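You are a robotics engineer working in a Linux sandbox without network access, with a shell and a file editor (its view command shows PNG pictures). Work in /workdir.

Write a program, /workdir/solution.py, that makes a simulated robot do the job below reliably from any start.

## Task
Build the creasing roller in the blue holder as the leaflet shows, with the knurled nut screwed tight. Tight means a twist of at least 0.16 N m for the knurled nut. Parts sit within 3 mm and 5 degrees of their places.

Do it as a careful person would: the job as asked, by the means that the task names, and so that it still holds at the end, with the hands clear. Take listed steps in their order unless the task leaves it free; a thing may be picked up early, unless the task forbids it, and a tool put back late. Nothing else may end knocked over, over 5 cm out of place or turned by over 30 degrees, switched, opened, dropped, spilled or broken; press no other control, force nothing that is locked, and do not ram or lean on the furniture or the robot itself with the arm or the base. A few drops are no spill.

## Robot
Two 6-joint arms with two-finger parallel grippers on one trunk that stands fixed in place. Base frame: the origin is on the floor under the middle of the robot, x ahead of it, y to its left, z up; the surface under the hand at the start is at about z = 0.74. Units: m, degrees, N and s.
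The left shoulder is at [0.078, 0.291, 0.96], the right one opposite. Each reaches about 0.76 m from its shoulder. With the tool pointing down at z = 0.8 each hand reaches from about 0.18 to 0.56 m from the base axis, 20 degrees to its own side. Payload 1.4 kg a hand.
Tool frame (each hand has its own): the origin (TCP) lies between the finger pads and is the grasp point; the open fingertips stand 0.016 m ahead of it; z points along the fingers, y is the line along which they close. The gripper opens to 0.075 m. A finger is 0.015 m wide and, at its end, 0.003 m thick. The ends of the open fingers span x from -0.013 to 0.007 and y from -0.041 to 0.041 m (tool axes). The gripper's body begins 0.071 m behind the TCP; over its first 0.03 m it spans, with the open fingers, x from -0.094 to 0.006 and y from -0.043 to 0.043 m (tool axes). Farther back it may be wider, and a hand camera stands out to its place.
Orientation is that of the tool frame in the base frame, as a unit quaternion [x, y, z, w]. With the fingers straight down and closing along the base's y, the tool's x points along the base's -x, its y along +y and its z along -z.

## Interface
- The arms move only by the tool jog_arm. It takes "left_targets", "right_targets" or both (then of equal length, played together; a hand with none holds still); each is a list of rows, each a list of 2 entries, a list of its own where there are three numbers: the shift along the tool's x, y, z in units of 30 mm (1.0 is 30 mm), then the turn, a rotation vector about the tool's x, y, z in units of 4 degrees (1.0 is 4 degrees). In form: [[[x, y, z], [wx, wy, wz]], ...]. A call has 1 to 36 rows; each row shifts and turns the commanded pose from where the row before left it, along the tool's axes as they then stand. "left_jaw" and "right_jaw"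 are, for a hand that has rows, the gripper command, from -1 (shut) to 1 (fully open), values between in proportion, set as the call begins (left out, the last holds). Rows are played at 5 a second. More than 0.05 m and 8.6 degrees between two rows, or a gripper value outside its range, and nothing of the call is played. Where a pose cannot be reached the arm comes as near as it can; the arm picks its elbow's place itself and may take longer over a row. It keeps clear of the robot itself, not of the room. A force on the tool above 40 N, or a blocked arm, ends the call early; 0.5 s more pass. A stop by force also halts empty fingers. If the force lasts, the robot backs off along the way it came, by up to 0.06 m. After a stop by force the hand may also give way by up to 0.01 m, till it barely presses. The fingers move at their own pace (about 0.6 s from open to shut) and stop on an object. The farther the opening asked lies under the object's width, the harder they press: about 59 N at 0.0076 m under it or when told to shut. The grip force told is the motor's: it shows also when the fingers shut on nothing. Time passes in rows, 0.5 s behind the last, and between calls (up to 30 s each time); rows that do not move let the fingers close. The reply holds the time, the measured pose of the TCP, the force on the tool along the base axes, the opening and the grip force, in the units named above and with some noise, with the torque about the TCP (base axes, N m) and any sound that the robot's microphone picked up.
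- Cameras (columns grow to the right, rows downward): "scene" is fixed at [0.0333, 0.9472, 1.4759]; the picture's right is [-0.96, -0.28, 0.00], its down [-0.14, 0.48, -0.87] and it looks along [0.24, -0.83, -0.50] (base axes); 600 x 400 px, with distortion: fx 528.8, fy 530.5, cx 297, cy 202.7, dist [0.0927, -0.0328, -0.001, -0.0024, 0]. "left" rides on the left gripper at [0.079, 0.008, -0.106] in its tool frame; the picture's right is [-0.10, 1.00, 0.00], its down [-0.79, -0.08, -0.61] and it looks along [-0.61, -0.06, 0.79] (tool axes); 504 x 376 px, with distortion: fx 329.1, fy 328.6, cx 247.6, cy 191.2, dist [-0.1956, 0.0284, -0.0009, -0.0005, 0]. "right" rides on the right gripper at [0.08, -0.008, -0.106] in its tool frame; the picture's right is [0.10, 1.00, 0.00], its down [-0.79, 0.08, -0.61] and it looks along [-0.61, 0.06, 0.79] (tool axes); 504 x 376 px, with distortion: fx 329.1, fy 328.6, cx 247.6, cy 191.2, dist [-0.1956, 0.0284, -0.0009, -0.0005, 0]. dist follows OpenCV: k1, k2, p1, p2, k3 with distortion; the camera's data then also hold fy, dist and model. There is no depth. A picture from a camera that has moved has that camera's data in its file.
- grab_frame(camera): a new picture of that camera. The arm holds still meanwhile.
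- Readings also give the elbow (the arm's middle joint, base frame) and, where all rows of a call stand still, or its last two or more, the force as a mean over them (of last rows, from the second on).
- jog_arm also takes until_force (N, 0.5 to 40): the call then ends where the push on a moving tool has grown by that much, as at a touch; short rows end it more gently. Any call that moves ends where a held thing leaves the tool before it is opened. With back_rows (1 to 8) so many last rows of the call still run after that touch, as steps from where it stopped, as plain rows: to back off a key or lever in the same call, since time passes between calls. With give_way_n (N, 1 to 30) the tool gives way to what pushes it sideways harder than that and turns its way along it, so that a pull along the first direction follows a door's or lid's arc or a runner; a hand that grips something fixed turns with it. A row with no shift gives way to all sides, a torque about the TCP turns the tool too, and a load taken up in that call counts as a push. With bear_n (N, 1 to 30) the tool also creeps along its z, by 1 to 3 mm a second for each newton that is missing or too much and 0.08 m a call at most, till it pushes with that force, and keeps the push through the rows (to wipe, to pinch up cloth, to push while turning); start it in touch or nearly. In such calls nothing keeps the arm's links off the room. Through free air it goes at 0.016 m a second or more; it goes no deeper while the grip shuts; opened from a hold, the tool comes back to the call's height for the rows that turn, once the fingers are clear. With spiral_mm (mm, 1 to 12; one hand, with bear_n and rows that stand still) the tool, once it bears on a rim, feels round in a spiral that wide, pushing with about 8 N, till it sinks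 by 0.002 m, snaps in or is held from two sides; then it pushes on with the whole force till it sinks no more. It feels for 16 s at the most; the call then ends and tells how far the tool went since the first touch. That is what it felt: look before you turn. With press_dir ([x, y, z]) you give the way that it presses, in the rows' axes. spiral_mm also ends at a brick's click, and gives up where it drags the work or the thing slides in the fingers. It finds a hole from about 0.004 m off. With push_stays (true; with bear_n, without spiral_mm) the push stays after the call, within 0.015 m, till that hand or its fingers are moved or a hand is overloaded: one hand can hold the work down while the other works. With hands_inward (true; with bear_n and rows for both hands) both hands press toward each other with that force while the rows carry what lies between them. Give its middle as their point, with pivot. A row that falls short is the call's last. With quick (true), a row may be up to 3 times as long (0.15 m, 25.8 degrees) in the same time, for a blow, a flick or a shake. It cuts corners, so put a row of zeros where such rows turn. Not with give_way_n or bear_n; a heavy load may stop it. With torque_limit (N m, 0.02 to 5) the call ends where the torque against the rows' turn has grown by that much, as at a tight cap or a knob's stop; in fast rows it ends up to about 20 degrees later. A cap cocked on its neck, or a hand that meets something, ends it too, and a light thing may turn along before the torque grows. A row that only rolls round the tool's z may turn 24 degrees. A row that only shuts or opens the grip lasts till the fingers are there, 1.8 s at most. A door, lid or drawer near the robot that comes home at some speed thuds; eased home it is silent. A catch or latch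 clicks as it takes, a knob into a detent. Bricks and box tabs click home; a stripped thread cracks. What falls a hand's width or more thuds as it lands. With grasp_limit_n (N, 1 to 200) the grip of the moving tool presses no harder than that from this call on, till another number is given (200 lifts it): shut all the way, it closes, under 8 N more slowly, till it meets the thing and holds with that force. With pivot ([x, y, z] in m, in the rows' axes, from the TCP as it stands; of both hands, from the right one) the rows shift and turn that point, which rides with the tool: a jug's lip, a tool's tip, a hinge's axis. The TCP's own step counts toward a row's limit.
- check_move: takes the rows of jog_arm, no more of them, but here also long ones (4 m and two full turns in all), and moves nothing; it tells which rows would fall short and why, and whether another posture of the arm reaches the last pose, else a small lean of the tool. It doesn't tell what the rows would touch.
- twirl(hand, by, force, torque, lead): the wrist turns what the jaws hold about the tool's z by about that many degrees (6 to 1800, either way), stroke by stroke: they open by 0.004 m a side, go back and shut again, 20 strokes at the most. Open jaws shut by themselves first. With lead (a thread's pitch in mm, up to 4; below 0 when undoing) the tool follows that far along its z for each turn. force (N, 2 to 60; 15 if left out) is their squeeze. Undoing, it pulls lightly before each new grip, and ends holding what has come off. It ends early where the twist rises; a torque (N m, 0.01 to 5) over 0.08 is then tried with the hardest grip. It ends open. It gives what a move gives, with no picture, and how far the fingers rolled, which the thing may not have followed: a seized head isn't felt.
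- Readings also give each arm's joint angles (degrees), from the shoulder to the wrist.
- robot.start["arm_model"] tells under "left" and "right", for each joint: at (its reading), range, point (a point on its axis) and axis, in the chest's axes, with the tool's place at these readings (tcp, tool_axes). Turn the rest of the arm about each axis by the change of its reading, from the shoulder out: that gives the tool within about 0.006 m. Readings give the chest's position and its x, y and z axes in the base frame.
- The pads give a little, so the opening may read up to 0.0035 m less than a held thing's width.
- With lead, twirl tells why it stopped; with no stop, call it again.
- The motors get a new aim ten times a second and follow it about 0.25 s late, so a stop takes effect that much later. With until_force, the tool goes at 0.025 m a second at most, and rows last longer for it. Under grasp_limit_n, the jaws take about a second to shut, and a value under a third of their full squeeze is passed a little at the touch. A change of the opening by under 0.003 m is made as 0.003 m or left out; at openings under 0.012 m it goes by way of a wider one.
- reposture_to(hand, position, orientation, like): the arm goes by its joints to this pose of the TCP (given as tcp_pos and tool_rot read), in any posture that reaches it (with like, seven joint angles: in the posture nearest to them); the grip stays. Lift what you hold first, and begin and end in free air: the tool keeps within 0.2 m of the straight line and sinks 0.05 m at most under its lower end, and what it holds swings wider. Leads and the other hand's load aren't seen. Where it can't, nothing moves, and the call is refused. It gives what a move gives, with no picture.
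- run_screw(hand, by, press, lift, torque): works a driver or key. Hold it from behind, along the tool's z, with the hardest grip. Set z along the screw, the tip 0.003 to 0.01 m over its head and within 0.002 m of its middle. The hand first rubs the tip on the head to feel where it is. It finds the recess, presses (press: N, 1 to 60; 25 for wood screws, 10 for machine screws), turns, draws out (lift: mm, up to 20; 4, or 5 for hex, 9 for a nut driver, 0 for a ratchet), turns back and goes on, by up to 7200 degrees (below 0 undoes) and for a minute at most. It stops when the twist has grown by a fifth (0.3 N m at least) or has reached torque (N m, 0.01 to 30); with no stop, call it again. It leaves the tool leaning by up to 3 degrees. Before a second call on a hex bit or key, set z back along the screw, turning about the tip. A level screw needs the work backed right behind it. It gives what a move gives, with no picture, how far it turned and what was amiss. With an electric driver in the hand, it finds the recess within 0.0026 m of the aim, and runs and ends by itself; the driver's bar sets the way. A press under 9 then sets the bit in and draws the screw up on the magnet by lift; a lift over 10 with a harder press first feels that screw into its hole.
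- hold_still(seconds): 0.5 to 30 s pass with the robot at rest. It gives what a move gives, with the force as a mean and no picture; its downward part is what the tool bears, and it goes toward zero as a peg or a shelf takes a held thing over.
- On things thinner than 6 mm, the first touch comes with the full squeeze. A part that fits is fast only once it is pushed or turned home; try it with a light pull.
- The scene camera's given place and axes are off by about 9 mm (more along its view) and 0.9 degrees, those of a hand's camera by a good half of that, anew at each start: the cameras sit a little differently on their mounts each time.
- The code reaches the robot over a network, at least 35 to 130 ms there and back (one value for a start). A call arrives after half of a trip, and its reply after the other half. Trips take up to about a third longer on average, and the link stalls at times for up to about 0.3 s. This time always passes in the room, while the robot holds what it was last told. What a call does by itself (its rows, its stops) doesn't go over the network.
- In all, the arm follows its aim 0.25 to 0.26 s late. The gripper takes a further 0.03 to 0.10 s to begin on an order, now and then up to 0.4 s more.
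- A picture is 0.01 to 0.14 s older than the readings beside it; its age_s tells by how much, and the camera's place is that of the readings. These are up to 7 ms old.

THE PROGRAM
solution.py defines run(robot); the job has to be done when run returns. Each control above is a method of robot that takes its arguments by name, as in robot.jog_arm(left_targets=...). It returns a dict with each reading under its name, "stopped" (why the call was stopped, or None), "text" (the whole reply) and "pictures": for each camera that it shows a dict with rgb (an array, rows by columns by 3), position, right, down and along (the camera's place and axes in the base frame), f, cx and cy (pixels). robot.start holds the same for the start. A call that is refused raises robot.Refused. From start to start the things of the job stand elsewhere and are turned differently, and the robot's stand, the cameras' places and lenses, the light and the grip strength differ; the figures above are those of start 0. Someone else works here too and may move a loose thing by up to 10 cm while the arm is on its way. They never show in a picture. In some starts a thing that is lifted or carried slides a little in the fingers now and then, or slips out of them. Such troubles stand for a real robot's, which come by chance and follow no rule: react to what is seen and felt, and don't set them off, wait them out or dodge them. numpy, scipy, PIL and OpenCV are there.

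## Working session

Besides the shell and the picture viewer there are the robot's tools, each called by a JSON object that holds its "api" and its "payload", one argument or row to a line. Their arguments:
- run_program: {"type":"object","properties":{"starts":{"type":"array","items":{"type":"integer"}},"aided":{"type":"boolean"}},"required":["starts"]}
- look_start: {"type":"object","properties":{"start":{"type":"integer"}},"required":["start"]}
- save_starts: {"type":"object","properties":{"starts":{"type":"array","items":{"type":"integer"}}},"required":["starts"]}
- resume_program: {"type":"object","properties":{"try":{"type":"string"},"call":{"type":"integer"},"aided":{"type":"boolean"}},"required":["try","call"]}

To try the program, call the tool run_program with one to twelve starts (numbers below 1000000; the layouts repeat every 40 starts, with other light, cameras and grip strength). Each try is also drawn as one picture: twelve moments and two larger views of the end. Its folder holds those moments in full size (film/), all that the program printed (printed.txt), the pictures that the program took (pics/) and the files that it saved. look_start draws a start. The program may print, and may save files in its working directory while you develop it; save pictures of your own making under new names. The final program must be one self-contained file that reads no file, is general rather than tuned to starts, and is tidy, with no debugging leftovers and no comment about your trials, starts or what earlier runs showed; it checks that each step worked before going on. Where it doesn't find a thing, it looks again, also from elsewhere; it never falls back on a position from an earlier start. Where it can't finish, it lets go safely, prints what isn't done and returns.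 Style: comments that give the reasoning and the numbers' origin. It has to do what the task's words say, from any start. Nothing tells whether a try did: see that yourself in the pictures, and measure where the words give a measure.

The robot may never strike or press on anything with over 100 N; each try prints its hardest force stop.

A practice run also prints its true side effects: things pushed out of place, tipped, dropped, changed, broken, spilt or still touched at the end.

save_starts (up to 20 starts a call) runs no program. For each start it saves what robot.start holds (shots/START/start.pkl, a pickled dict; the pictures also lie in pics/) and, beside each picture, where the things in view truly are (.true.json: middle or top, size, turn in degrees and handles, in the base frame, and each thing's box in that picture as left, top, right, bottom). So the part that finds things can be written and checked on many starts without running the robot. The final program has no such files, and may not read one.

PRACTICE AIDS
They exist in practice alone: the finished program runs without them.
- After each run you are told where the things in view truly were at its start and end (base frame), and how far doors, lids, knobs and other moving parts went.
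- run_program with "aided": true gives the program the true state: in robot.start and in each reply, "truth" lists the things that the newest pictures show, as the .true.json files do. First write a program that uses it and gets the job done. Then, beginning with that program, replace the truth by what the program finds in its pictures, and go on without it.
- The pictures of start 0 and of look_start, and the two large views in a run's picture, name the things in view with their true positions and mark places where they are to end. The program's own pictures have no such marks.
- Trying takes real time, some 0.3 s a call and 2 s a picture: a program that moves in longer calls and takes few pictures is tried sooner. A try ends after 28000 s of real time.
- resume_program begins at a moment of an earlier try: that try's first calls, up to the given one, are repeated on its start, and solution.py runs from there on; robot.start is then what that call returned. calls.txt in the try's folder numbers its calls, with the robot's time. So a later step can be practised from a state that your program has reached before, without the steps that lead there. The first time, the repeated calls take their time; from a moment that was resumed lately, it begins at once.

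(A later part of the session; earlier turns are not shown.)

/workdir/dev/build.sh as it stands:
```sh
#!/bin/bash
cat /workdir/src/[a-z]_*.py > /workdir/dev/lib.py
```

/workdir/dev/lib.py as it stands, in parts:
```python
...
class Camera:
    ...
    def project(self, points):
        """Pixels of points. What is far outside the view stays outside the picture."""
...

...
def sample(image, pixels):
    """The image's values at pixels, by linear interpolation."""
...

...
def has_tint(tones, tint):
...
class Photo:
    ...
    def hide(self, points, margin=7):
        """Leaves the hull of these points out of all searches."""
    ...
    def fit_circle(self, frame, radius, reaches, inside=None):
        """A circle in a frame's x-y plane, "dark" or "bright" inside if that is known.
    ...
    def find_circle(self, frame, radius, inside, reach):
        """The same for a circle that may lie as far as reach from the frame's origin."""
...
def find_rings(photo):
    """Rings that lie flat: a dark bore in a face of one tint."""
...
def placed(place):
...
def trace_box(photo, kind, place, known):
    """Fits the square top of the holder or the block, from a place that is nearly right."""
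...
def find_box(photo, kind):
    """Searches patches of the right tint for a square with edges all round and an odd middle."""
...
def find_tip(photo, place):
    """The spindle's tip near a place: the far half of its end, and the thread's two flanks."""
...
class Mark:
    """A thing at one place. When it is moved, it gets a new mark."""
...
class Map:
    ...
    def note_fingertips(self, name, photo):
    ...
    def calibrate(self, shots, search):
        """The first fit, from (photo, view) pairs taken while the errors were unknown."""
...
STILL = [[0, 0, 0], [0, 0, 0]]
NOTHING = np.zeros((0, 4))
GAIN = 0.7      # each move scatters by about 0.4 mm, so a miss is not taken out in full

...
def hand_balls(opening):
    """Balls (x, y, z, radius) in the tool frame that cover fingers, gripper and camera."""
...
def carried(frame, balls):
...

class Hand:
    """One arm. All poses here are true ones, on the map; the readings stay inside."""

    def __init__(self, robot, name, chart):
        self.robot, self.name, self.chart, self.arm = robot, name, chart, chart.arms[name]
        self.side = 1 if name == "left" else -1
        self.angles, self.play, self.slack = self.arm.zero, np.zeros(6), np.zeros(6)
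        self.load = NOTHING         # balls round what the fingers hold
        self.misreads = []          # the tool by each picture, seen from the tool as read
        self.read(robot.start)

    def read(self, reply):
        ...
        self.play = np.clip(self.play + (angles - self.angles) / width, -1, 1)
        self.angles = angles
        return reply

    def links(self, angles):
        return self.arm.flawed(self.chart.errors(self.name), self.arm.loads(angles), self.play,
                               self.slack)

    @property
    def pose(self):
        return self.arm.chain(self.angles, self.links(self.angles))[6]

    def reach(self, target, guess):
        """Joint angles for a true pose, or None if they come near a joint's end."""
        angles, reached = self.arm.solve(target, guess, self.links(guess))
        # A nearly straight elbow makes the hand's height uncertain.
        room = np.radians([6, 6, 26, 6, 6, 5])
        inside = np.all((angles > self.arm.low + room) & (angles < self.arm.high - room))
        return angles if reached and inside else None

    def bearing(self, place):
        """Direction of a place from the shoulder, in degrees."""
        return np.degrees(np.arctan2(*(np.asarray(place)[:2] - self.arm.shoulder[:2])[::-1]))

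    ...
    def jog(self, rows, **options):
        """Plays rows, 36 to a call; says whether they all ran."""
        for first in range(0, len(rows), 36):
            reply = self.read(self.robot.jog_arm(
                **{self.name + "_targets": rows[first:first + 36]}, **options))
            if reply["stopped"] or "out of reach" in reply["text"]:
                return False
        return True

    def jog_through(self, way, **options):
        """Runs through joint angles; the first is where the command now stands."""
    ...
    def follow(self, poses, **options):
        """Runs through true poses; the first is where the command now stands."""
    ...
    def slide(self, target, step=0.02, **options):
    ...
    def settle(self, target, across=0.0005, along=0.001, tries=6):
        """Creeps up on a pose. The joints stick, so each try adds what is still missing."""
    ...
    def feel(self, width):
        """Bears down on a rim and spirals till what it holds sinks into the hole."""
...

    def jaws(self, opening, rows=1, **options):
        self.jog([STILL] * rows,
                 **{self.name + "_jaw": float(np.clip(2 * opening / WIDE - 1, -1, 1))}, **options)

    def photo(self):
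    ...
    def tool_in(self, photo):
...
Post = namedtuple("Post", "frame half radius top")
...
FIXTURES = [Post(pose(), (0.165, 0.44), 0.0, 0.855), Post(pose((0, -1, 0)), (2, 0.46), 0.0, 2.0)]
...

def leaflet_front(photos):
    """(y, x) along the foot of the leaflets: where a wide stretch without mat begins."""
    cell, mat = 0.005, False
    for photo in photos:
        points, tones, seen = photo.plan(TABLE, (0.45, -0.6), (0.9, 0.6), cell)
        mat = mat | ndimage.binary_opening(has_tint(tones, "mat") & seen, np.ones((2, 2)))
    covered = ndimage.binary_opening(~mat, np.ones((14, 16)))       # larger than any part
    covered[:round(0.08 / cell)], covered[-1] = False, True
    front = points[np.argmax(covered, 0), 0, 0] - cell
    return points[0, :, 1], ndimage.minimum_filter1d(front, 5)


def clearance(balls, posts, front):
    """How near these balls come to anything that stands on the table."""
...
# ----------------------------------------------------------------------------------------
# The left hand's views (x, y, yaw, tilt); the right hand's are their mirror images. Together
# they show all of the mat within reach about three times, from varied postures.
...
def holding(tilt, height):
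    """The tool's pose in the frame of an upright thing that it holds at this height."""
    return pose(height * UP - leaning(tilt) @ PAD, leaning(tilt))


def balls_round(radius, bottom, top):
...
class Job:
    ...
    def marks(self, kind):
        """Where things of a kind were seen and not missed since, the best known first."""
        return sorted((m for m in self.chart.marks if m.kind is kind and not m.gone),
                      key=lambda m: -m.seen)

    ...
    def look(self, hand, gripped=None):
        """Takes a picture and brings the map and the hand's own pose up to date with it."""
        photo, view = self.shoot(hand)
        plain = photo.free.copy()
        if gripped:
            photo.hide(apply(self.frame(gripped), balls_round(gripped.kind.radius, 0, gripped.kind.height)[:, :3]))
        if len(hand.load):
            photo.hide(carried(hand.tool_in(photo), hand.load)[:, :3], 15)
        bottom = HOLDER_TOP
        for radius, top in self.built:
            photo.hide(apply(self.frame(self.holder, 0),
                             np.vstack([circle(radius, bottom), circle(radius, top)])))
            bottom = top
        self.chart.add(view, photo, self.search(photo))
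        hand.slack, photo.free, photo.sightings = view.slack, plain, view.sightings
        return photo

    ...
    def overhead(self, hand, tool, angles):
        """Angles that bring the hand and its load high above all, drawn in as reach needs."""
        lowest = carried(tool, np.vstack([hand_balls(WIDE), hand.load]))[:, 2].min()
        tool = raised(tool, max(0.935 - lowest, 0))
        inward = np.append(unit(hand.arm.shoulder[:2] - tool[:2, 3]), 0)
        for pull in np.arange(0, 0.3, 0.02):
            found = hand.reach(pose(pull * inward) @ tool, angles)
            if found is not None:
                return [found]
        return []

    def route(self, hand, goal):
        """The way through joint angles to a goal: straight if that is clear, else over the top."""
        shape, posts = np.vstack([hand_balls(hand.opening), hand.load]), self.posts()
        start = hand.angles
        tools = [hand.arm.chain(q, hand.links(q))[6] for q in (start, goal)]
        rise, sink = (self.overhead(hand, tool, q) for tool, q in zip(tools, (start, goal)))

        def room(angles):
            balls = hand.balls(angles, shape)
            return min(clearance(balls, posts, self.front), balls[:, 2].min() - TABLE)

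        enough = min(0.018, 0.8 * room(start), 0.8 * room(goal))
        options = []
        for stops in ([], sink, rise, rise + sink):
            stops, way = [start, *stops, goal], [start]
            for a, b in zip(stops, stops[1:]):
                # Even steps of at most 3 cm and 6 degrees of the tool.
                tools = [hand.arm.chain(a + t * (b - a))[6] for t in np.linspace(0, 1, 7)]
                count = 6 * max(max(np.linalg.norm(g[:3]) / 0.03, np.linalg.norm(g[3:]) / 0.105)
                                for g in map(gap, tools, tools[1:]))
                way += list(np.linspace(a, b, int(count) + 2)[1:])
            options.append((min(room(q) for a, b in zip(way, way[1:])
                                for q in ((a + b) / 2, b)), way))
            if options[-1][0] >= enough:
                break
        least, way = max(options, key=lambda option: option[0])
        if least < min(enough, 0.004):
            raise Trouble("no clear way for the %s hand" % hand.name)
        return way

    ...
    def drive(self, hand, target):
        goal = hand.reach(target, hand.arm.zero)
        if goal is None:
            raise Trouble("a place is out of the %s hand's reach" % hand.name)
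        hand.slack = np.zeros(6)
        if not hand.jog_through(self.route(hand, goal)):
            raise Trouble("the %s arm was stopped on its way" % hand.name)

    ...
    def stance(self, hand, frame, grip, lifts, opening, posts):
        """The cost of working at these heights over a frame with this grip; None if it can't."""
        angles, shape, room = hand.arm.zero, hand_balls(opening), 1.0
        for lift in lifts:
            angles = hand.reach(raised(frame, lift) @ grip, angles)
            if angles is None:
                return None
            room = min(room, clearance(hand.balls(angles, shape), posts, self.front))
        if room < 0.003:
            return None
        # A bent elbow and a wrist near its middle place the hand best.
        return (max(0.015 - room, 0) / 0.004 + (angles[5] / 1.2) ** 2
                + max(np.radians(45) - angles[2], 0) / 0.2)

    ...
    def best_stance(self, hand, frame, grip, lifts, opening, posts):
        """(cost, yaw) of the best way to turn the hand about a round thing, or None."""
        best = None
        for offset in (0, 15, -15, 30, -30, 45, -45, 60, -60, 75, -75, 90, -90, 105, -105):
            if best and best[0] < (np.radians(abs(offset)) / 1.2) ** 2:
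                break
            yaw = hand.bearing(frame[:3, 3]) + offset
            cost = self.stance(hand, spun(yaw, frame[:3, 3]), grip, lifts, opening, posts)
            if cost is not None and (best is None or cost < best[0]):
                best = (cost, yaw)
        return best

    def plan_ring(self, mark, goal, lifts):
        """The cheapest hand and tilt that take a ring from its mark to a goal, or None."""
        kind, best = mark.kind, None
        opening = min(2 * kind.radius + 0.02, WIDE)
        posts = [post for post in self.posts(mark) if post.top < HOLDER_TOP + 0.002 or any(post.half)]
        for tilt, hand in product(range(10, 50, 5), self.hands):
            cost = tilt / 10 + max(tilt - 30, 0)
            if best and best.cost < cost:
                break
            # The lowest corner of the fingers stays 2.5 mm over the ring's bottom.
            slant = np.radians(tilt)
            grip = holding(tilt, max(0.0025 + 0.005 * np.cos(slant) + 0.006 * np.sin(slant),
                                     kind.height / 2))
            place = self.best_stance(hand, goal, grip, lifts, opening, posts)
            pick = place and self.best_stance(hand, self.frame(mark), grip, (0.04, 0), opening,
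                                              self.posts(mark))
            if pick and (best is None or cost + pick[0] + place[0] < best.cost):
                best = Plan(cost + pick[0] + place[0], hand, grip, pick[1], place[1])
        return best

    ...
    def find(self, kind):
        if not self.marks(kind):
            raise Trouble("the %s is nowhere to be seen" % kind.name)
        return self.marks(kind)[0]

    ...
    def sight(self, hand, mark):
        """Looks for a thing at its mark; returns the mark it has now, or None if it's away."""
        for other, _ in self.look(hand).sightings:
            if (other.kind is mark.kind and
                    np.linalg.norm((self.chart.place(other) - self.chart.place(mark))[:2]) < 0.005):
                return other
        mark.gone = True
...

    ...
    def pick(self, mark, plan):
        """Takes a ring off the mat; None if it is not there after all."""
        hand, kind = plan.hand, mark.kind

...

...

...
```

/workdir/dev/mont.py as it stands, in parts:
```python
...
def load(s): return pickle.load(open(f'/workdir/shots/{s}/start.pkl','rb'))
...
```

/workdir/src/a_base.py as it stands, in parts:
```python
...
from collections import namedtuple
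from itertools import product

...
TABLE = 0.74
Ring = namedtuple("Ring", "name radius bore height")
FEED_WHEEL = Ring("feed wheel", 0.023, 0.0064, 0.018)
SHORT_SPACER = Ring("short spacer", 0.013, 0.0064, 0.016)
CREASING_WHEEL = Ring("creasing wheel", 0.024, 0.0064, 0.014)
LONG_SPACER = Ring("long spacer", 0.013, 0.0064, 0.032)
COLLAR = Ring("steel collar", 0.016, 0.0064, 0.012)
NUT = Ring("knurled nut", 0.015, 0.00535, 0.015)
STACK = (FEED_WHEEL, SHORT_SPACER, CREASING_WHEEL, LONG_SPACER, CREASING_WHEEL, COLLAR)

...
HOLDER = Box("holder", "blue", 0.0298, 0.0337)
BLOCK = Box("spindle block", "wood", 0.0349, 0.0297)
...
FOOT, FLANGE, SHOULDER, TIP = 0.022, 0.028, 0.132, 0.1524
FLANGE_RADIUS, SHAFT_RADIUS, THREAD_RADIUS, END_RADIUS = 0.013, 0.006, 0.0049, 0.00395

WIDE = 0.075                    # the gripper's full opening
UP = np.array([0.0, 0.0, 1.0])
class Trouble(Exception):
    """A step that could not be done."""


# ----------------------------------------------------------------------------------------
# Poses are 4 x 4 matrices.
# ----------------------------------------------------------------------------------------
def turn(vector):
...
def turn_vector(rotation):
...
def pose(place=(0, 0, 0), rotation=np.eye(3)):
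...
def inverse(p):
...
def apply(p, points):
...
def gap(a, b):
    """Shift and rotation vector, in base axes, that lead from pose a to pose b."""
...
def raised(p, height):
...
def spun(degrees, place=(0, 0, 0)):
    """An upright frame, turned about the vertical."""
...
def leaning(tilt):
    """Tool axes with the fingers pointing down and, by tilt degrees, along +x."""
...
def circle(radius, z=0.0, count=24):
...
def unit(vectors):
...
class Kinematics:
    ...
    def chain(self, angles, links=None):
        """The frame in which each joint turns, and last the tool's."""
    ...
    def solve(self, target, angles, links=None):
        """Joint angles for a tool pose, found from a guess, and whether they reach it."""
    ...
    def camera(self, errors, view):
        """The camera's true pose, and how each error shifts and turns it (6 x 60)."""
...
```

```bash
cd /workdir; head -28 runs/022_start8/printed.txt
```

```text
1.5 0.52 F [0.0, 0.2, 0.1] [0.02, 0.0, -0.05] 0.0298 -178.0 -92.0 []
3.0 1.89 F [0.8, -0.3, 0.3] [0.08, 0.01, -0.05] 0.0298 -177.0 -90.0 []
4.5 3.33 F [-0.4, -0.1, -0.3] [0.03, -0.07, 0.0] 0.0298 -175.0 -89.0 []
6.0 4.84 F [0.0, 0.1, 0.7] [0.01, 0.02, -0.07] 0.0298 -174.0 -87.0 []
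7.5 5.7 F [-0.8, -0.5, -0.1] [0.07, 0.03, -0.1] 0.0298 -173.0 -86.0 []
9.0 6.29 F [0.0, 0.2, 0.5] [0.04, -0.02, -0.24] 0.0298 -172.0 -86.0 []
10.5 7.76 F [0.4, 1.0, 0.4] [0.02, -0.03, -0.27] 0.0298 -171.0 -86.0 []
12.0 9.07 F [-0.8, 0.8, -0.5] [-0.03, -0.03, -0.3] 0.0298 -170.0 -86.0 []
13.5 10.96 F [-0.6, 0.8, 0.1] [-0.04, -0.04, -0.3] 0.0298 -168.0 -86.0 []
15.0 12.21 F [0.5, 0.3, 0.4] [-0.03, -0.03, -0.26] 0.0298 -167.0 -86.0 []
16.5 14.01 F [-0.2, 1.4, 1.0] [-0.01, -0.03, -0.24] 0.0298 -165.0 -86.0 []
18.0 15.4 F [0.2, 1.1, 0.9] [-0.01, -0.04, -0.21] 0.0298 -163.0 -86.0 []
19.5 17.11 F [-0.1, -0.2, 1.4] [0.01, -0.02, -0.22] 0.0298 -162.0 -86.0 []
21.0 18.9 F [1.0, 1.6, 1.2] [-0.02, 0.1, -0.15] 0.0298 -160.0 -86.0 []
18.0 17.46 F [0.3, -0.1, 0.1] [0.01, 0.08, 0.04] 0.0298 -161.0 -88.0 []
15.0 14.73 F [1.7, 1.0, 1.6] [0.01, 0.02, 0.08] 0.0298 -164.0 -90.0 []
12.0 12.08 F [1.8, 0.8, 0.4] [0.0, 0.09, 0.08] 0.0298 -167.0 -93.0 []
9.0 9.79 F [-1.0, -1.5, -0.4] [0.09, 0.02, 0.19] 0.0298 -169.0 -94.0 []
6.0 7.08 F [3.2, 1.9, 0.9] [0.12, 0.01, 0.26] 0.0298 -172.0 -94.0 []
3.0 4.29 F [-0.8, -1.0, -0.8] [0.17, -0.08, 0.24] 0.0298 -174.0 -94.0 []
1.5 2.86 F [1.5, -0.1, 1.4] [0.12, -0.02, 0.29] 0.0298 -176.0 -94.0 []
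0.0 1.59 F [1.9, -0.6, 0.1] [0.14, 0.05, 0.31] 0.0298 -177.0 -94.0 []
-1.5 -0.29 F [0.3, -0.6, 0.5] [0.09, 0.06, 0.3] 0.0298 -179.0 -94.0 []
-3.0 -1.22 F [0.1, -0.4, 0.3] [0.13, 0.05, 0.29] 0.0298 -180.0 -94.0 []
-4.5 -2.82 F [0.0, 0.3, 0.8] [0.1, 0.02, 0.29] 0.0298 179.0 -94.0 []
-6.0 -4.4 F [-0.3, -1.0, 0.8] [0.15, 0.05, 0.28] 0.0298 177.0 -94.0 []
-7.5 -6.17 F [-3.3, -3.4, 0.8] [0.09, -0.02, 0.29] 0.0298 175.0 -94.0 []
-9.0 -6.86 F [-0.1, -1.1, -0.1] [0.12, -0.08, 0.39] 0.0298 175.0 -94.0 []
```

```bash
cd /workdir; ls dev shots | head -80; python3 - <<'EOF'
import pickle
L=pickle.load(open('dev/layouts.pkl','rb'))
print(type(L),len(L)); k=list(L)[0] if isinstance(L,dict) else 0; print(k,L[k])
EOF
```

```text
dev:
005_start27.map
005_start27.obs
005_start5.map
005_start5.obs
005_start8.map
005_start8.obs
__pycache__
base.py
build.sh
calib0.py
calib1.py
calib2.py
calib3.py
cams5.pkl
exp_010.py
holder0.py
kin.py
lay.py
lay2.py
layouts.pkl
lib.py
mont.py
pale.pkl
pale2.pkl
plot.py
rig.py
sheet.py
show.py
t_fl.py
t_fric.py
t_geom.py
t_map.py
t_map2.py
t_pale.py
t_pale2.py
t_r2.py
t_rep.py
t_seat.py
t_survey.py
t_tip.py
tap.py
tips0.py
vis0.py

shots:
0
1
10
11
12
13
14
15
16
17
18
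19
2
20
21
22
23
24
25
26
27
28
29
3
30
31
32
33
34
35
36
37
38
39
<class 'dict'> 40
0 {'things': [{'name': 'steel spindle', 'centre': [0.365, 0.178, 0.824], 'size': [0.026, 0.026, 0.153], 'yaw': -103.0, 'tilt': 0, 'foot_top_z': [0.748, 0.901], 'box': [489, 125, 531, 174]}, {'name': 'feed wheel', 'centre': [0.446, -0.068, 0.749], 'size': [0.046, 0.046, 0.018], 'yaw': -84.0, 'tilt': 0, 'foot_top_z': [0.74, 0.758], 'box': [292, 148, 329, 183]}, {'name': 'short spacer', 'centre': [0.515, -0.024, 0.748], 'size': [0.026, 0.026, 0.016], 'yaw': -60.0, 'tilt': 0, 'foot_top_z': [0.74, 0.756], 'box': [322, 198, 326, 214]}, {'name': 'creasing wheel', 'centre': [0.454, 0.062, 0.747], 'size': [0.048, 0.048, 0.014], 'yaw': 110.0, 'tilt': 0, 'foot_top_z': [0.74, 0.754], 'box': [382, 158, 415, 189]}, {'name': 'long spacer', 'centre': [0.244, 0.026, 0.756], 'size': [0.026, 0.026, 0.032], 'yaw': -7.0, 'tilt': 0, 'foot_top_z': [0.74, 0.772], 'box': [401, 2, 440, 36]}, {'name': 'creasing wheel', 'centre': [0.317, -0.152, 0.747], 'size': [0.048, 0.048, 0.014], 'yaw': 25.0, 'tilt': 0, 'foot_top_z': [0.74, 0.754], 'box': [230, 45, 273, 86]}, {'name': 'steel collar', 'centre': [0.368, -0.247, 0.746], 'size': [0.032, 0.032, 0.012], 'yaw': -170.0, 'tilt': 0, 'foot_top_z': [0.74, 0.752], 'box': [157, 90, 186, 119]}, {'name': 'knurled nut', 'centre': [0.547, 0.125, 0.747], 'size': [0.031, 0.031, 0.015], 'yaw': -5.0, 'tilt': 0, 'foot_top_z': [0.74, 0.755], 'box': [406, 215, 426, 234]}, {'name': 'spindle block', 'centre': [0.365, 0.178, 0.755], 'size': [0.07, 0.07, 0.03], 'yaw': -103.0, 'tilt': 0, 'foot_top_z': [0.74, 0.77], 'box': [453, 90, 528, 163]}, {'name': 'gusset envelope', 'centre': [0.349, 0.5, 0.741], 'size': [0.16, 0.115, 0.002], 'yaw': -90.0, 'tilt': 0, 'foot_top_z': [0.74, 0.741]}], 'holder':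 array([ 0.39339225, -0.01286216])}
```

```bash
cd /workdir; cp -r src src_v1; python3 - <<'EOF'
import re
def sub(path, old, new, count=1):
    s=open(path).read()
    assert s.count(old)>=1,(path,old)
    open(path,'w').write(s.replace(old,new,count))

a='src/a_base.py'
sub(a,'''Ring = namedtuple("Ring", "name radius bore height")
FEED_WHEEL = Ring("feed wheel", 0.023, 0.0064, 0.018)
SHORT_SPACER = Ring("short spacer", 0.013, 0.0064, 0.016)
CREASING_WHEEL = Ring("creasing wheel", 0.024, 0.0064, 0.014)
LONG_SPACER = Ring("long spacer", 0.013, 0.0064, 0.032)
COLLAR = Ring("steel collar", 0.016, 0.0064, 0.012)
NUT = Ring("knurled nut", 0.015, 0.00535, 0.015)
''','''Ring = namedtuple("Ring", "name tint radius bore height")
FEED_WHEEL = Ring("feed wheel", "black", 0.023, 0.0064, 0.018)
SHORT_SPACER = Ring("short spacer", "red", 0.013, 0.0064, 0.016)
CREASING_WHEEL = Ring("creasing wheel", "gold", 0.024, 0.0064, 0.014)
LONG_SPACER = Ring("long spacer", "pale", 0.013, 0.0064, 0.032)
COLLAR = Ring("steel collar", "pale", 0.016, 0.0064, 0.012)
NUT = Ring("knurled nut", "pale", 0.015, 0.00535, 0.015)
''')
sub(a,'''FLANGE_RADIUS, SHAFT_RADIUS, THREAD_RADIUS, END_RADIUS = 0.013, 0.006, 0.0049, 0.00395
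''','''FLANGE_RADIUS, SHAFT_RADIUS, THREAD_RADIUS, END_RADIUS = 0.01285, 0.006, 0.0049, 0.00395
SPINDLE = Ring("spindle", "pale", FLANGE_RADIUS, 0.0, FLANGE)       # its foot and flange
PITCH = 0.0015
NUT_ENTRY = 0.0098              # so far the nut slides over the tip before its thread takes
''')
sub(a,'''    """A step that could not be done."""
''','''    """A step that could not be done."""


class Slipped(Trouble):
    """What the fingers held has left them."""
''')

d='src/d_motion.py'
sub(d,'''NOTHING = np.zeros((0, 4))
''','')
sub(d,'''class Hand:
''','''def balls_round(kind):
    return np.c_[np.vstack([circle(kind.radius), circle(kind.radius, kind.height)]), np.zeros(48)]


class Held:
    """A thing in the fingers: the tool's pose in its frame, and the circle that shows it.

    That circle is a ring's dark bore or the spindle's bright flange, at the thing's height.
    """

    def __init__(self, kind, grip, width):
        self.kind, self.grip, self.width = kind, grip, width
        self.radius, self.inside = (kind.bore, "dark") if kind.bore else (kind.radius, "bright")


class Hand:
''')
sub(d,'''        self.load = NOTHING         # balls round what the fingers hold
''','''        self.held = None
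''')
sub(d,'''    def reach(self, target, guess):''','''    @property
    def load(self):
        """Balls in the tool frame round what the fingers hold."""
        if self.held is None:
            return np.zeros((0, 4))
        return carried(inverse(self.held.grip), balls_round(self.held.kind))

    def reach(self, target, guess):''')
sub(d,'''            if reply["stopped"] or "out of reach" in reply["text"]:
                return False
        return True
''','''            if reply["stopped"]:
                note("  stopped:", reply["stopped"])
            if self.held and self.opening < self.held.width - 0.005:
                self.lose()
            if reply["stopped"] or "out of reach" in reply["text"]:
                return False
        return True

    def lose(self):
        kind, self.held = self.held.kind, None
        raise Slipped("the %s slipped out of the fingers" % kind.name)
''')
sub(d,'''    def jaws(self, opening, rows=1, **options):
        self.jog([STILL] * rows,
                 **{self.name + "_jaw": float(np.clip(2 * opening / WIDE - 1, -1, 1))}, **options)
''','''    def jaws(self, opening):
        self.held = None
        self.jog([STILL], **{self.name + "_jaw": float(np.clip(2 * opening / WIDE - 1, -1, 1))})
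''')
sub(d,'''def leaflet_front(photos):
    """(y, x) along the foot of the leaflets: where a wide stretch without mat begins."""
    cell, mat = 0.005, False
    for photo in photos:
        points, tones, seen = photo.plan(TABLE, (0.45, -0.6), (0.9, 0.6), cell)
        mat = mat | ndimage.binary_opening(has_tint(tones, "mat") & seen, np.ones((2, 2)))
    covered = ndimage.binary_opening(~mat, np.ones((14, 16)))       # larger than any part
    covered[:round(0.08 / cell)], covered[-1] = False, True
    front = points[np.argmax(covered, 0), 0, 0] - cell
    return points[0, :, 1], ndimage.minimum_filter1d(front, 5)
''','''def bare_mat(photos):
    """Points on the table, 5 mm apart, and how much bare mat lies round each (m)."""
    mat = False
    for photo in photos:
        points, tones, seen = photo.plan(TABLE, (0.15, -0.6), (0.9, 0.6), 0.005)
        mat = mat | ndimage.binary_opening(has_tint(tones, "mat") & seen, np.ones((2, 2)))
    return points, 0.005 * ndimage.distance_transform_edt(mat)


def leaflet_front(points, bare):
    """(y, x) along the foot of the leaflets: where a wide stretch without mat begins."""
    covered = ndimage.binary_opening(bare == 0, np.ones((14, 16)))      # larger than any part
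    covered[points[..., 0] < 0.529], covered[-1] = False, True
    front = points[np.argmax(covered, 0), 0, 0] - 0.005
    return points[0, :, 1], ndimage.minimum_filter1d(front, 5)
''')
EOF
cat > src/e_job.py <<'EOF'


# ----------------------------------------------------------------------------------------
# The bench: looking it over, getting about on it, choosing grips.
# ----------------------------------------------------------------------------------------
# The left hand's views (x, y, yaw, tilt); the right hand's are their mirror images. Together
# they show all of the mat within reach about three times, from varied postures.
SURVEY = ((0.28, 0.18, -15, 0), (0.44, 0.18, -15, 10), (0.40, 0.12, -75, 10),
          (0.40, 0.36, -90, -10), (0.32, 0.12, 45, 0), (0.40, 0.0, 75, -20),
          (0.44, 0.24, 90, -20))
SURVEY_LEVEL = 0.97             # the fingertips pass 5 cm over the spindle
PARKING = (0.25, 0.38, 1.0)
HANDY = (0.31, 0.0)             # both hands reach here with ease
PAD = np.array([0, 0, 0.011])   # the middle of the fingers' ends, in the tool frame
HOLDER_TOP = TABLE + 0.034
TIP_LEVEL = HOLDER_TOP - FOOT + TIP
SPINDLE_GRIP = TIP - 0.058      # on the smooth shaft, with the tip clear of the gripper's body
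NUT_OPENING = 0.043


def holding(tilt, height):
    """The tool's pose in the frame of an upright thing that it holds at this height."""
    return pose(height * UP - leaning(tilt) @ PAD, leaning(tilt))


def holding_ring(kind, tilt, spare=0.0025):
    """The same for a ring, with the fingers' lowest corner at least spare over its bottom."""
    slant = np.radians(tilt)
    return holding(tilt, max(spare + 0.005 * np.cos(slant) + 0.006 * np.sin(slant),
                             kind.height / 2))


# pick and place are the yaws (degrees) of the thing's frame where it is taken and put.
Plan = namedtuple("Plan", "cost hand grip opening pick place")


class Bench:
    def __init__(self, robot):
        self.chart = Map(robot.start)
        self.hands = [Hand(robot, name, self.chart) for name in self.chart.arms]
        self.mat = None
        self.front = ((0.0,), (0.53,))      # till the leaflets are seen, they may be that near
        self.holder = None
        self.in_block = True
        self.built = []                     # (radius, top) of what stands in the holder
        self.tip_shift = np.zeros(3)

    # -- Looking ---------------------------------------------------------------------------

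    def marks(self, kind):
        """Where things of a kind were seen and not missed since, the best known first."""
        return sorted((m for m in self.chart.marks if m.kind is kind and not m.gone),
                      key=lambda m: -m.seen)

    def frame(self, mark, z=TABLE):
        return raised(placed(self.chart.place(mark)), z)

    def axis(self, z):
        """The point of the mounted spindle at a level; it may lean a little in its socket."""
        return (self.frame(self.holder, z)[:3, 3]
                + self.tip_shift * (z - HOLDER_TOP) / (TIP_LEVEL - HOLDER_TOP))

    def shoot(self, hand):
        photo, view = hand.photo()
        if hand.opening > WIDE - 0.0004:
            self.chart.note_fingertips(hand.name, photo)
        return photo, view

    def search(self, photo):
        boxes = []
        for kind in (HOLDER, BLOCK):
            known = self.marks(kind)[:1] if self.holder else []
            box = known and trace_box(photo, kind, self.chart.place(known[0]), known=True)
            if not box and not (known and kind is HOLDER):
                box = find_box(photo, kind)
            boxes += [box] if box else []
        return boxes + find_rings(photo)

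    def look(self, hand):
        """Takes a picture and brings the map and the hand's own pose up to date with it."""
        photo, view = self.shoot(hand)
        plain = photo.free.copy()
        if hand.held:
            photo.hide(carried(hand.tool_in(photo), hand.load)[:, :3], 15)
        bottom = HOLDER_TOP
        for radius, top in self.built:
            photo.hide(apply(self.frame(self.holder, 0),
                             np.vstack([circle(radius, bottom), circle(radius, top)])))
            bottom = top
        self.chart.add(view, photo, self.search(photo))
        hand.slack, photo.free, photo.sightings = view.slack, plain, view.sightings
        return photo

    def lookouts(self, swing=0):
        return [(hand, spun(hand.side * yaw + swing, (x, hand.side * y, SURVEY_LEVEL))
                 @ pose(rotation=leaning(tilt)))
                for hand in self.hands for x, y, yaw, tilt in SURVEY]

    def survey(self):
        shots = []
        for swing in (0, 15):
            for hand, target in self.lookouts(swing):
                if hand.reach(target, hand.arm.zero) is not None:
                    self.travel(hand, target)
                    shots.append(self.shoot(hand))
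            self.chart.calibrate(shots, self.search)
            if self.marks(HOLDER):
                break
        else:
            raise Trouble("the holder is nowhere to be seen")
        self.holder = self.marks(HOLDER)[0]
        self.mat = bare_mat([photo for photo, _ in shots])
        self.front = leaflet_front(*self.mat)

    def find(self, kind, near):
        """A mark for a thing. If it has none, the views that show near best come first."""
        def offside(lookout):
            eye = lookout[1] @ lookout[0].arm.seat
            return -unit(np.append(near[:2], TABLE) - eye[:3, 3]) @ eye[:3, 2]

        for hand, target in sorted(self.lookouts(), key=offside) + self.lookouts(-15):
            if self.marks(kind):
                break
            if hand.reach(target, hand.arm.zero) is not None:
                note("  hunting", kind.name, hand.name)
                hand.jaws(WIDE)
                self.travel(hand, target)
                self.look(hand)
        if not self.marks(kind):
            raise Trouble("the %s is nowhere to be seen" % kind.name)
        return self.marks(kind)[0]

    def sight(self, hand, mark):
        """Looks for a thing at its mark; returns the mark it has now, or None if it's away."""
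        for other, _ in self.look(hand).sightings:
            if (other.kind is mark.kind and
                    np.linalg.norm((self.chart.place(other) - self.chart.place(mark))[:2]) < 0.005):
                return other
        note("  not there", mark.kind.name, self.chart.place(mark))
        mark.gone = True
        return None

    # -- Getting about ---------------------------------------------------------------------

    def posts(self, but=None, spindle=True):
        posts = list(FIXTURES)
        for mark in self.chart.marks:
            if mark.gone or mark is but:
                continue
            frame, kind = self.frame(mark, 0), mark.kind
            if isinstance(kind, Ring):
                posts.append(Post(frame, (0, 0), kind.radius, TABLE + kind.height))
                continue
            posts.append(Post(frame, (kind.half, kind.half), 0, TABLE + kind.height))
            if kind is BLOCK and self.in_block:
                posts.append(Post(frame, (0, 0), SHAFT_RADIUS, TABLE + kind.height - FOOT + TIP))
            if kind is HOLDER:
                # Its ears run along y, whichever quarter turn the mark has.
                quarters = round(self.chart.place(mark)[2] / (np.pi / 2))
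                posts.append(Post(frame @ spun(-90 * quarters), (0.012, 0.052), 0, TABLE + 0.012))
                posts += [Post(frame, (0, 0), radius, top) for radius, top in self.built if spindle]
        return posts

    def overhead(self, hand, tool, angles):
        """Angles that bring the hand and its load high above all, drawn in as reach needs."""
        lowest = carried(tool, np.vstack([hand_balls(WIDE), hand.load]))[:, 2].min()
        tool = raised(tool, max(0.935 - lowest, 0))
        inward = np.append(unit(hand.arm.shoulder[:2] - tool[:2, 3]), 0)
        for pull in np.arange(0, 0.3, 0.02):
            found = hand.reach(pose(pull * inward) @ tool, angles)
            if found is not None:
                return [found]
        return []

    def route(self, hand, goal):
        """The way through joint angles to a goal: straight if that is clear, else over the top."""
        shape, posts = np.vstack([hand_balls(hand.opening), hand.load]), self.posts()
        start = hand.angles
        tools = [hand.arm.chain(q, hand.links(q))[6] for q in (start, goal)]
        rise, sink = (self.overhead(hand, tool, q) for tool, q in zip(tools, (start, goal)))

        def room(angles):
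            balls = hand.balls(angles, shape)
            return min(clearance(balls, posts, self.front), balls[:, 2].min() - TABLE)

        enough = min(0.018, 0.8 * room(start), 0.8 * room(goal))
        options = []
        for stops in ([], sink, rise, rise + sink):
            stops, way = [start, *stops, goal], [start]
            for a, b in zip(stops, stops[1:]):
                # Even steps of at most 3 cm and 6 degrees of the tool.
                tools = [hand.arm.chain(a + t * (b - a))[6] for t in np.linspace(0, 1, 7)]
                count = 6 * max(max(np.linalg.norm(g[:3]) / 0.03, np.linalg.norm(g[3:]) / 0.105)
                                for g in map(gap, tools, tools[1:]))
                way += list(np.linspace(a, b, int(count) + 2)[1:])
            options.append((min(room(q) for a, b in zip(way, way[1:])
                                for q in ((a + b) / 2, b)), way))
            if options[-1][0] >= enough:
                break
        least, way = max(options, key=lambda option: option[0])
        if least < min(enough, 0.004) - 0.001:
            raise Trouble("no clear way for the %s hand" % hand.name)
        return way

    def travel(self, hand, target):
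        for other in self.hands:
            if other is not hand:
                self.park(other)
        self.drive(hand, target)

    def drive(self, hand, target):
        goal = hand.reach(target, hand.arm.zero, 0.4)
        if goal is None:
            raise Trouble("a place is out of the %s hand's reach" % hand.name)
        hand.slack = np.zeros(6)
        for _ in range(3):
            if hand.jog_through(self.route(hand, goal)):
                return
            hand.slide(raised(hand.pose, 0.02))
        raise Trouble("the %s arm was stopped on its way" % hand.name)

    def park(self, hand):
        target = pose(np.multiply(PARKING, (1, hand.side, 1)), leaning(0))
        if np.linalg.norm(gap(hand.pose, target)[:3]) > 0.04:
            self.drive(hand, target)

    # -- Choosing a grip -------------------------------------------------------------------

    def stance(self, hand, frame, grip, lifts, opening, posts):
        """The cost of working at these heights over a frame with this grip; None if it can't."""
        angles, shape, room = hand.arm.zero, hand_balls(opening), 1.0
        for lift in lifts:
            angles = hand.reach(raised(frame, lift) @ grip, angles)
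            if angles is None:
                return None
            room = min(room, clearance(hand.balls(angles, shape), posts, self.front))
        if room < 0.003:
            return None
        # A bent elbow and a wrist near its middle place the hand best.
        return (max(0.015 - room, 0) / 0.004 + (angles[5] / 1.2) ** 2
                + max(np.radians(45) - angles[2], 0) / 0.2)

    def plan_spindle(self, block):
        source = self.frame(block, TABLE + BLOCK.height - FOOT)
        socket = self.frame(self.holder, HOLDER_TOP - FOOT)
        plans = []
        for hand, tilt in product(self.hands, (15, 25, 35, 45, 55)):
            grip = holding(tilt, SPINDLE_GRIP)
            # The foot fits the socket every quarter turn.
            for yaw in range(0, 90, 15):
                both = []
                for frame, but in ((source, block), (socket, None)):
                    ahead = hand.bearing(frame[:3, 3]) - np.degrees(turn_vector(frame[:3, :3])[2])
                    first = yaw + 90 * np.floor((ahead - yaw) / 90)
                    options = [(self.stance(hand, frame @ spun(a), grip, (0.045, 0), 0.05,
                                            self.posts(but)), a) for a in (first, first + 90)]
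                    both += sorted((cost, a) for cost, a in options if cost is not None)[:1]
                if len(both) == 2:
                    plans.append(Plan(both[0][0] + both[1][0] + tilt / 15, hand, grip, 0.05,
                                      both[0][1], both[1][1]))
        return min(plans, key=lambda plan: plan.cost, default=None)

    def best_stance(self, hand, place, grip, lifts, opening, posts):
        """(cost, yaw) of the best way to turn the hand about a round thing, or None."""
        best = None
        for offset in (0, 15, -15, 30, -30, 45, -45, 60, -60, 75, -75, 90, -90, 105, -105):
            if best and best[0] < (np.radians(abs(offset)) / 1.2) ** 2:
                break
            yaw = hand.bearing(place) + offset
            cost = self.stance(hand, spun(yaw, place), grip, lifts, opening, posts)
            if cost is not None and (best is None or cost < best[0]):
                best = (cost, yaw)
        return best

    def plan_ring(self, mark, goal, lifts, tilts):
        """The cheapest hand and tilt that take a ring from its mark to a goal, or None."""
        kind, best = mark.kind, None
        # Among close neighbours the fingers open less far.
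        for opening in (2 * kind.radius + 0.02, 2 * kind.radius + 0.009):
            for tilt, hand in product(tilts, self.hands):
                if best and best.cost < tilt / 10:
                    break
                grip = holding_ring(kind, tilt)
                place = self.best_stance(hand, goal, grip, lifts, opening, self.posts(mark, False))
                pick = place and self.best_stance(hand, self.frame(mark)[:3, 3], grip, (0.05, 0),
                                                  opening, self.posts(mark))
                if pick and (best is None or tilt / 10 + pick[0] + place[0] < best.cost):
                    best = Plan(tilt / 10 + pick[0] + place[0], hand, grip, opening,
                                pick[1], place[1])
            if best:
                break
        return best

    def plan_strokes(self):
        """The hand and grip that turn the nut farthest in one go, and the first and last yaw."""
        options, tip, posts = [], self.axis(TIP_LEVEL), self.posts(spindle=False)
        for hand, tilt in product(self.hands, range(10, 45, 5)):
            grip, ends = holding_ring(NUT, tilt, 0.0045), []
            for way in (1, -1):
                yaws = hand.bearing(tip) + way * np.arange(0, 91, 6)
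                fits = [self.stance(hand, spun(yaw, tip), grip, (-NUT_ENTRY,), NUT_OPENING, posts)
                        is not None for yaw in yaws]
                ends.append(yaws[max((fits + [False]).index(False) - 1, 0)])
            options.append((ends[0] - ends[1] - 2 * tilt, hand, grip, *ends))
        return max(options, key=lambda option: (option[3] - option[4] >= 48, option[0]))[1:]

    def free_spot(self, near):
        """The place on the mat nearest to near that has room for a ring and the fingers."""
        points, bare = self.mat
        spots = points[bare > 0.035]
        posts = self.posts()
        for spot in spots[np.argsort(np.linalg.norm(spots[:, :2] - near[:2], axis=1))][::3]:
            if (clearance(np.array([[*spot, 0.0]]), posts, self.front) > 0.055
                    and np.linalg.norm(spot - self.axis(TABLE)) > 0.11):
                return spot
        raise Trouble("there is no room on the mat")
EOF
python3 - <<'EOF'
d='/workdir/src/d_motion.py'
s=open(d).read()
old=s[s.index("    def reach(self, target, guess):"):s.index("    def bearing(")]
new='''    def reach(self, target, guess, caution=1.0):
        """Joint angles for a true pose, or None if they come near a joint's end."""
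        angles, reached = self.arm.solve(target, guess, self.links(guess))
        # A nearly straight elbow makes the hand's height uncertain.
        room = caution * np.radians([6, 6, 26, 6, 6, 5])
        inside = np.all((angles > self.arm.low + room) & (angles < self.arm.high - room))
        return angles if reached and inside else None

'''
open(d,'w').write(s.replace(old,new))
EOF
cat > src/f_steps.py <<'EOF'


# ----------------------------------------------------------------------------------------
# The job itself.
# ----------------------------------------------------------------------------------------
BACK = pose((-0.05, 0, 0.03))   # the way by which open fingers leave the spindle
TRIES = 8


class Job(Bench):

    # -- Holding ---------------------------------------------------------------------------

    def measure_held(self, hand, level=None):
        """Takes a picture and brings the grip up to date with it; returns the picture.

        The thing's circle shows in which direction from the camera it lies. How far away is
        told by its level, where it stands on something, and else by a clear change of size.
        """
        photo, held = self.look(hand), hand.held
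        tool, eye, height = hand.tool_in(photo), photo.camera.pose[:3, 3], held.kind.height
        frame = tool @ inverse(held.grip) @ pose(height * UP)
        fit = photo.find_circle(frame, held.radius, held.inside, 0.012)
        if fit.support < 0.65 or abs(fit.values[2] / held.radius - 1) > 0.15:
            note("  held?", fit.values * 1e3, fit.support, truth(self, held.kind.name))
            raise Trouble("the %s sits badly in the fingers" % held.kind.name)
        middle = apply(frame, (*fit.values[:2], 0))
        if level is not None:
            scale = (level + height - eye[2]) / (middle[2] - eye[2])
            held.radius = fit.values[2] * scale
        else:
            scale = held.radius / fit.values[2]
            scale = scale if abs(scale - 1) > 0.02 else 1
        shift = apply(inverse(frame), eye + scale * (middle - eye))
        if held.kind is SPINDLE:
            # The spindle rather turns about the pads than slides across them.
            pad = apply(held.grip, PAD)
            swing = np.cross(shift, UP) / (pad[2] - height)
            held.grip = inverse(pose(pad + shift[2] * UP, turn(swing)) @ pose(-pad)) @ held.grip
        else:
            held.grip = pose(-shift) @ held.grip
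        note("  held", shift * 1e3, round(fit.values[2] * 1e3, 2), fit.support, "at",
             (tool @ inverse(held.grip))[:3, 3] * 1e3, truth(self, held.kind.name))
        return photo

    def grasp(self, hand, kind, frame, width):
        """Shuts the fingers on a thing that stands at a frame; says whether they have it."""
        hand.jaws(0)
        note("  grasp", hand.opening)
        # The pads give, so the opening reads about 1 mm less than the width.
        if abs(hand.opening + 0.001 - width) > 0.003:
            return False
        hand.held = Held(kind, inverse(frame) @ hand.pose, hand.opening)
        try:
            self.measure_held(hand, frame[2, 3])
        except Trouble:
            return False
        return True

    def set_down(self, hand, spot, yaw):
        """Stands what the hand holds on the mat."""
        held = hand.held
        self.travel(hand, spun(yaw, spot + 0.04 * UP) @ held.grip)
        hand.slide(spun(yaw, spot + 0.015 * UP) @ held.grip, 0.008)
        hand.sink(spun(yaw, spot - 0.01 * UP) @ held.grip, push=0.007)
        hand.jaws(held.width + 0.02)
        hand.slide(raised(hand.pose, 0.05), 0.01)
        self.look(hand)

    def sits(self, photo, kind, level):
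        """Whether a picture shows a part on the spindle's axis with its bottom at a level."""
        frame = pose(self.axis(level + kind.height))
        fit = photo.fit_circle(frame, kind.radius, (4, 2.5, 1.5))
        face = sample(photo.tones, photo.camera.project(apply(frame, circle(0.0095))))
        note("  sits", kind.name, fit.values * 1e3, fit.support, has_tint(face, kind.tint).mean(),
             truth(self, kind.name))
        return (fit.support > 0.55 and np.hypot(*fit.values[:2]) < 0.003
                and abs(fit.values[2] - kind.radius) < 0.0012)

    def inspect(self, hand, kind, level):
        """The same from where the hand is and, in case of doubt, from other sides."""
        if self.sits(self.look(hand), kind, level):
            return True
        spot = self.axis(level + kind.height + 0.05)
        for offset in (0, 35, -35):
            target = spun(hand.bearing(spot) + offset, spot) @ pose((-0.07, 0, 0)) @ holding(25, 0)
            if hand.reach(target, hand.arm.zero) is not None:
                self.travel(hand, target)
                if self.sits(self.look(hand), kind, level):
                    return True
        return False

    # -- The spindle -----------------------------------------------------------------------

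    def take_spindle(self):
        near, level = self.axis(TABLE), TABLE + BLOCK.height - FOOT
        for _ in range(TRIES):
            block = self.find(BLOCK, near)
            near, plan = self.chart.place(block), self.plan_spindle(block)
            if plan is None:
                raise Trouble("no hand can take the spindle to the holder")
            hand = plan.hand
            note("spindle", hand.name, round(plan.cost, 2), round(np.degrees(np.arcsin(plan.grip[0, 2]))))

            def source():
                return self.frame(block, level) @ spun(plan.pick)

            hand.jaws(plan.opening)
            self.travel(hand, source() @ BACK @ plan.grip)
            block = self.sight(hand, block)
            if not block:
                continue
            hand.slide(raised(source(), 0.008) @ plan.grip, 0.01)
            block = self.sight(hand, block)
            if block:
                hand.sink(source() @ plan.grip)
                hand.settle(source() @ plan.grip, 0.0007, 0.002)
                if self.grasp(hand, SPINDLE, source(), 2 * SHAFT_RADIUS):
                    self.in_block = False
                    hand.slide(raised(hand.pose, 0.045), 0.004)
                    return plan
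                hand.jaws(plan.opening)
            hand.slide(hand.pose @ inverse(plan.grip) @ BACK @ plan.grip)
        raise Trouble("the spindle could not be gripped")

    def mount_spindle(self):
        plan = self.take_spindle()
        hand, held = plan.hand, plan.hand.held

        def over(lift):
            return self.frame(self.holder, HOLDER_TOP - FOOT + lift) @ spun(plan.place) @ held.grip

        self.travel(hand, over(FOOT + 0.028))
        for _ in range(TRIES):
            self.measure_held(hand)
            hand.slide(over(FOOT + 0.012), 0.005)
            hand.sink(over(FOOT + 0.003))
            self.measure_held(hand)
            hand.settle(over(FOOT + 0.003), 0.0004, 0.0025)
            note("  aimed", gap(over(0), hand.pose)[:3] * 1e3)
            rest = hand.sink(over(FOOT - 0.008), 0.003)
            if rest > 0.004:
                self.measure_held(hand, HOLDER_TOP)
                hand.feel(0.003)
                rest = -gap(hand.pose, over(FOOT - 0.008))[2]
                note("  felt", rest * 1e3)
            if rest < 0.004 and hand.sink(over(-0.001), 0.005) < 0.005:
                break
            hand.slide(raised(hand.pose, 0.02), 0.005)
        else:
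            raise Trouble("the spindle's foot would not go into the socket")
        hand.jaws(plan.opening)
        hand.slide(over(0) @ inverse(held.grip) @ BACK @ held.grip, 0.01)
        self.built = [(FLANGE_RADIUS, HOLDER_TOP - FOOT + FLANGE), (SHAFT_RADIUS, TIP_LEVEL)]
        if not self.inspect(hand, SPINDLE, HOLDER_TOP - FOOT):
            raise Trouble("the spindle does not stand in the holder")

    # -- The rings -------------------------------------------------------------------------

    def pick(self, mark, plan):
        """Takes a ring off the mat; says whether the hand has it."""
        hand, kind = plan.hand, mark.kind

        def source():
            return spun(plan.pick, self.frame(mark)[:3, 3])

        def clear():
            return mark and self.stance(hand, source(), plan.grip, (0,), plan.opening - 0.002,
                                        self.posts(mark)) is not None

        hand.jaws(plan.opening)
        self.travel(hand, raised(source(), 0.05) @ plan.grip)
        mark = self.sight(hand, mark)
        if not clear():
            return False
        hand.slide(raised(source(), kind.height / 2 + 0.012) @ plan.grip, 0.008)
        mark = self.sight(hand, mark)
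        if clear():
            hand.sink(source() @ plan.grip, 0.008)
            hand.settle(source() @ plan.grip, 0.001, 0.002)
            mark.gone = True
            if not self.grasp(hand, kind, source(), 2 * kind.radius):
                hand.jaws(plan.opening)
        hand.slide(raised(hand.pose, max(TABLE + 0.06 - hand.pose[2, 3], 0.001)), 0.01)
        return hand.held is not None

    def fetch(self, kind):
        """Gets a ring into a hand that can bring it over the spindle; returns the plan."""
        near = self.last_place
        for _ in range(TRIES):
            mark = self.find(kind, near)
            near, spot = self.chart.place(mark), None
            # A hand that leans by more than 30 degrees sees too little of the bore. What it
            # can reach only like that is first put down nearer by.
            plan = self.plan_ring(mark, self.axis(TIP_LEVEL), (0.022, -0.05), range(10, 35, 5))
            if plan is None:
                spot = self.free_spot(HANDY)
                plan = self.plan_ring(mark, spot, (0.04, 0), range(10, 55, 5))
            if plan is None:
                raise Trouble("no hand can get at the %s" % kind.name)
            note(kind.name, plan.hand.name, round(plan.cost, 2), round(np.degrees(np.arcsin(plan.grip[0, 2]))), spot)
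            if self.pick(mark, plan):
                if spot is None:
                    return plan
                self.set_down(plan.hand, spot, plan.place)
                near = spot
        raise Trouble("the %s could not be gripped" % kind.name)

    def thread_on(self, plan, level):
        """Brings the held ring over the tip and down the spindle, as near to a level as it goes."""
        hand, held = plan.hand, plan.hand.held
        kind = held.kind

        def over(lift, side=0.0):
            return spun(plan.place, self.axis(TIP_LEVEL)) @ pose((0, side, lift)) @ held.grip

        self.travel(hand, over(0.022, kind.radius + 0.018))
        for attempt in range(TRIES):
            if attempt % 2 == 0:
                # From beside it, one picture shows both the ring and the tip.
                hand.slide(over(0.022, kind.radius + 0.018), 0.01)
                tip = find_tip(self.measure_held(hand), self.axis(TIP_LEVEL))
                if tip is not None:
                    self.tip_shift += tip - self.axis(TIP_LEVEL)
                note("  tip", tip is not None, self.tip_shift * 1e3, self.axis(TIP_LEVEL) * 1e3, truth(self, "spindle"))
                hand.slide(over(0.022), 0.01)
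            hand.slide(over(0.013), 0.005)
            hand.sink(over(0.004))
            self.measure_held(hand)
            hand.settle(over(0.004), 0.0005, 0.0025)
            note("  aimed", gap(over(0), hand.pose)[:3] * 1e3)
            if hand.sink(over(-0.009), 0.003) < 0.004:
                break
            note("  on the tip")
            self.measure_held(hand, TIP_LEVEL)
            hand.slide(over(0.022), 0.005)
        else:
            raise Trouble("the %s would not go over the tip" % kind.name)
        # The tip must stay 5 mm short of the gripper's body; the ring slides the rest.
        depth = min(TIP_LEVEL - level - 0.001,
                    apply(held.grip, PAD)[2] - 0.076 / held.grip[2, 2] - 0.011)
        rest = hand.sink(over(-min(depth, 0.03)), 0.005), hand.sink(over(-depth), 0.012)
        note("  down", np.array(rest) * 1e3, round(depth, 4))
        hand.jaws(2 * kind.radius + 0.016)
        hand.slide(hand.pose @ inverse(held.grip) @ BACK @ held.grip, 0.01)

    def stack(self, kind):
        level = TIP_LEVEL - NUT_ENTRY if kind is NUT else self.built[-2][1]
        self.last_place = HANDY
        for _ in range(TRIES):
            try:
                plan = self.fetch(kind)
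                hand = plan.hand
                self.thread_on(plan, level)
            except Slipped as slip:
                print(slip)
                hand = min(self.hands, key=lambda h: h.opening)
                self.last_place = hand.pose[:3, 3]
                hand.jaws(WIDE)
                hand.slide(raised(hand.pose, 0.03), 0.01)
            if self.inspect(hand, kind, level):
                self.built.insert(-1, (kind.radius, level + kind.height))
                return
        raise Trouble("the %s would not stay on the spindle" % kind.name)

    # -- The nut ---------------------------------------------------------------------------

    def screw_nut(self):
        hand, grip, first, last = self.plan_strokes()
        note("strokes", hand.name, round(np.degrees(np.arcsin(grip[0, 2]))), first, last)
        seat, turned, snug = self.built[-3][1], 0.0, False

        def at(yaw, lift=0.0):
            level = max(TIP_LEVEL - NUT_ENTRY - PITCH * turned / 360, seat)
            return spun(yaw, self.axis(TIP_LEVEL) + (level + lift - TIP_LEVEL) * UP) @ grip

        def yaw_now():
            frame = hand.pose @ inverse(grip)
            return np.degrees(np.arctan2(frame[1, 0], frame[0, 0]))

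        middle = (first + last) / 2
        hand.jaws(NUT_OPENING)
        self.travel(hand, at(middle, 0.03))
        self.look(hand)
        hand.slide(at(middle, 0.008), 0.008)
        hand.sink(at(middle))
        # The nut has about six turns to go, and up to one more before its thread takes.
        while turned < 10 * 360:
            yaws = np.linspace(yaw_now(), first, int(abs(first - yaw_now()) / 7) + 2)
            hand.follow([hand.pose] + [at(yaw) for yaw in yaws[1:]])
            self.look(hand)
            hand.settle(at(first), 0.001, 0.0015, 3)
            hand.jaws(0)
            if abs(hand.opening - 2 * NUT.radius) > 0.003:
                raise Trouble("the fingers missed the nut")
            if snug and self.tighten(hand, [at(yaw) for yaw in np.arange(first, last, -3)[:25]]):
                break
            if not snug:
                # Aiming 2 mm low presses the nut into its thread with about 2 N.
                snug = not hand.follow([at(first)] + [at(yaw, -0.002 - PITCH * (first - yaw) / 360)
                                                      for yaw in np.arange(first - 6, last - 1, -6)],
                                       torque_limit=0.2)
            else:
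                snug = False
            note("  stroke", round(turned), round(yaw_now()), gap(at(yaw_now()), hand.pose)[:3] * 1e3,
                 hand.reply[hand.name + "_ft_torque"], snug, truth(self, NUT.name))
            turned += first - yaw_now()
            hand.jaws(NUT_OPENING)
        else:
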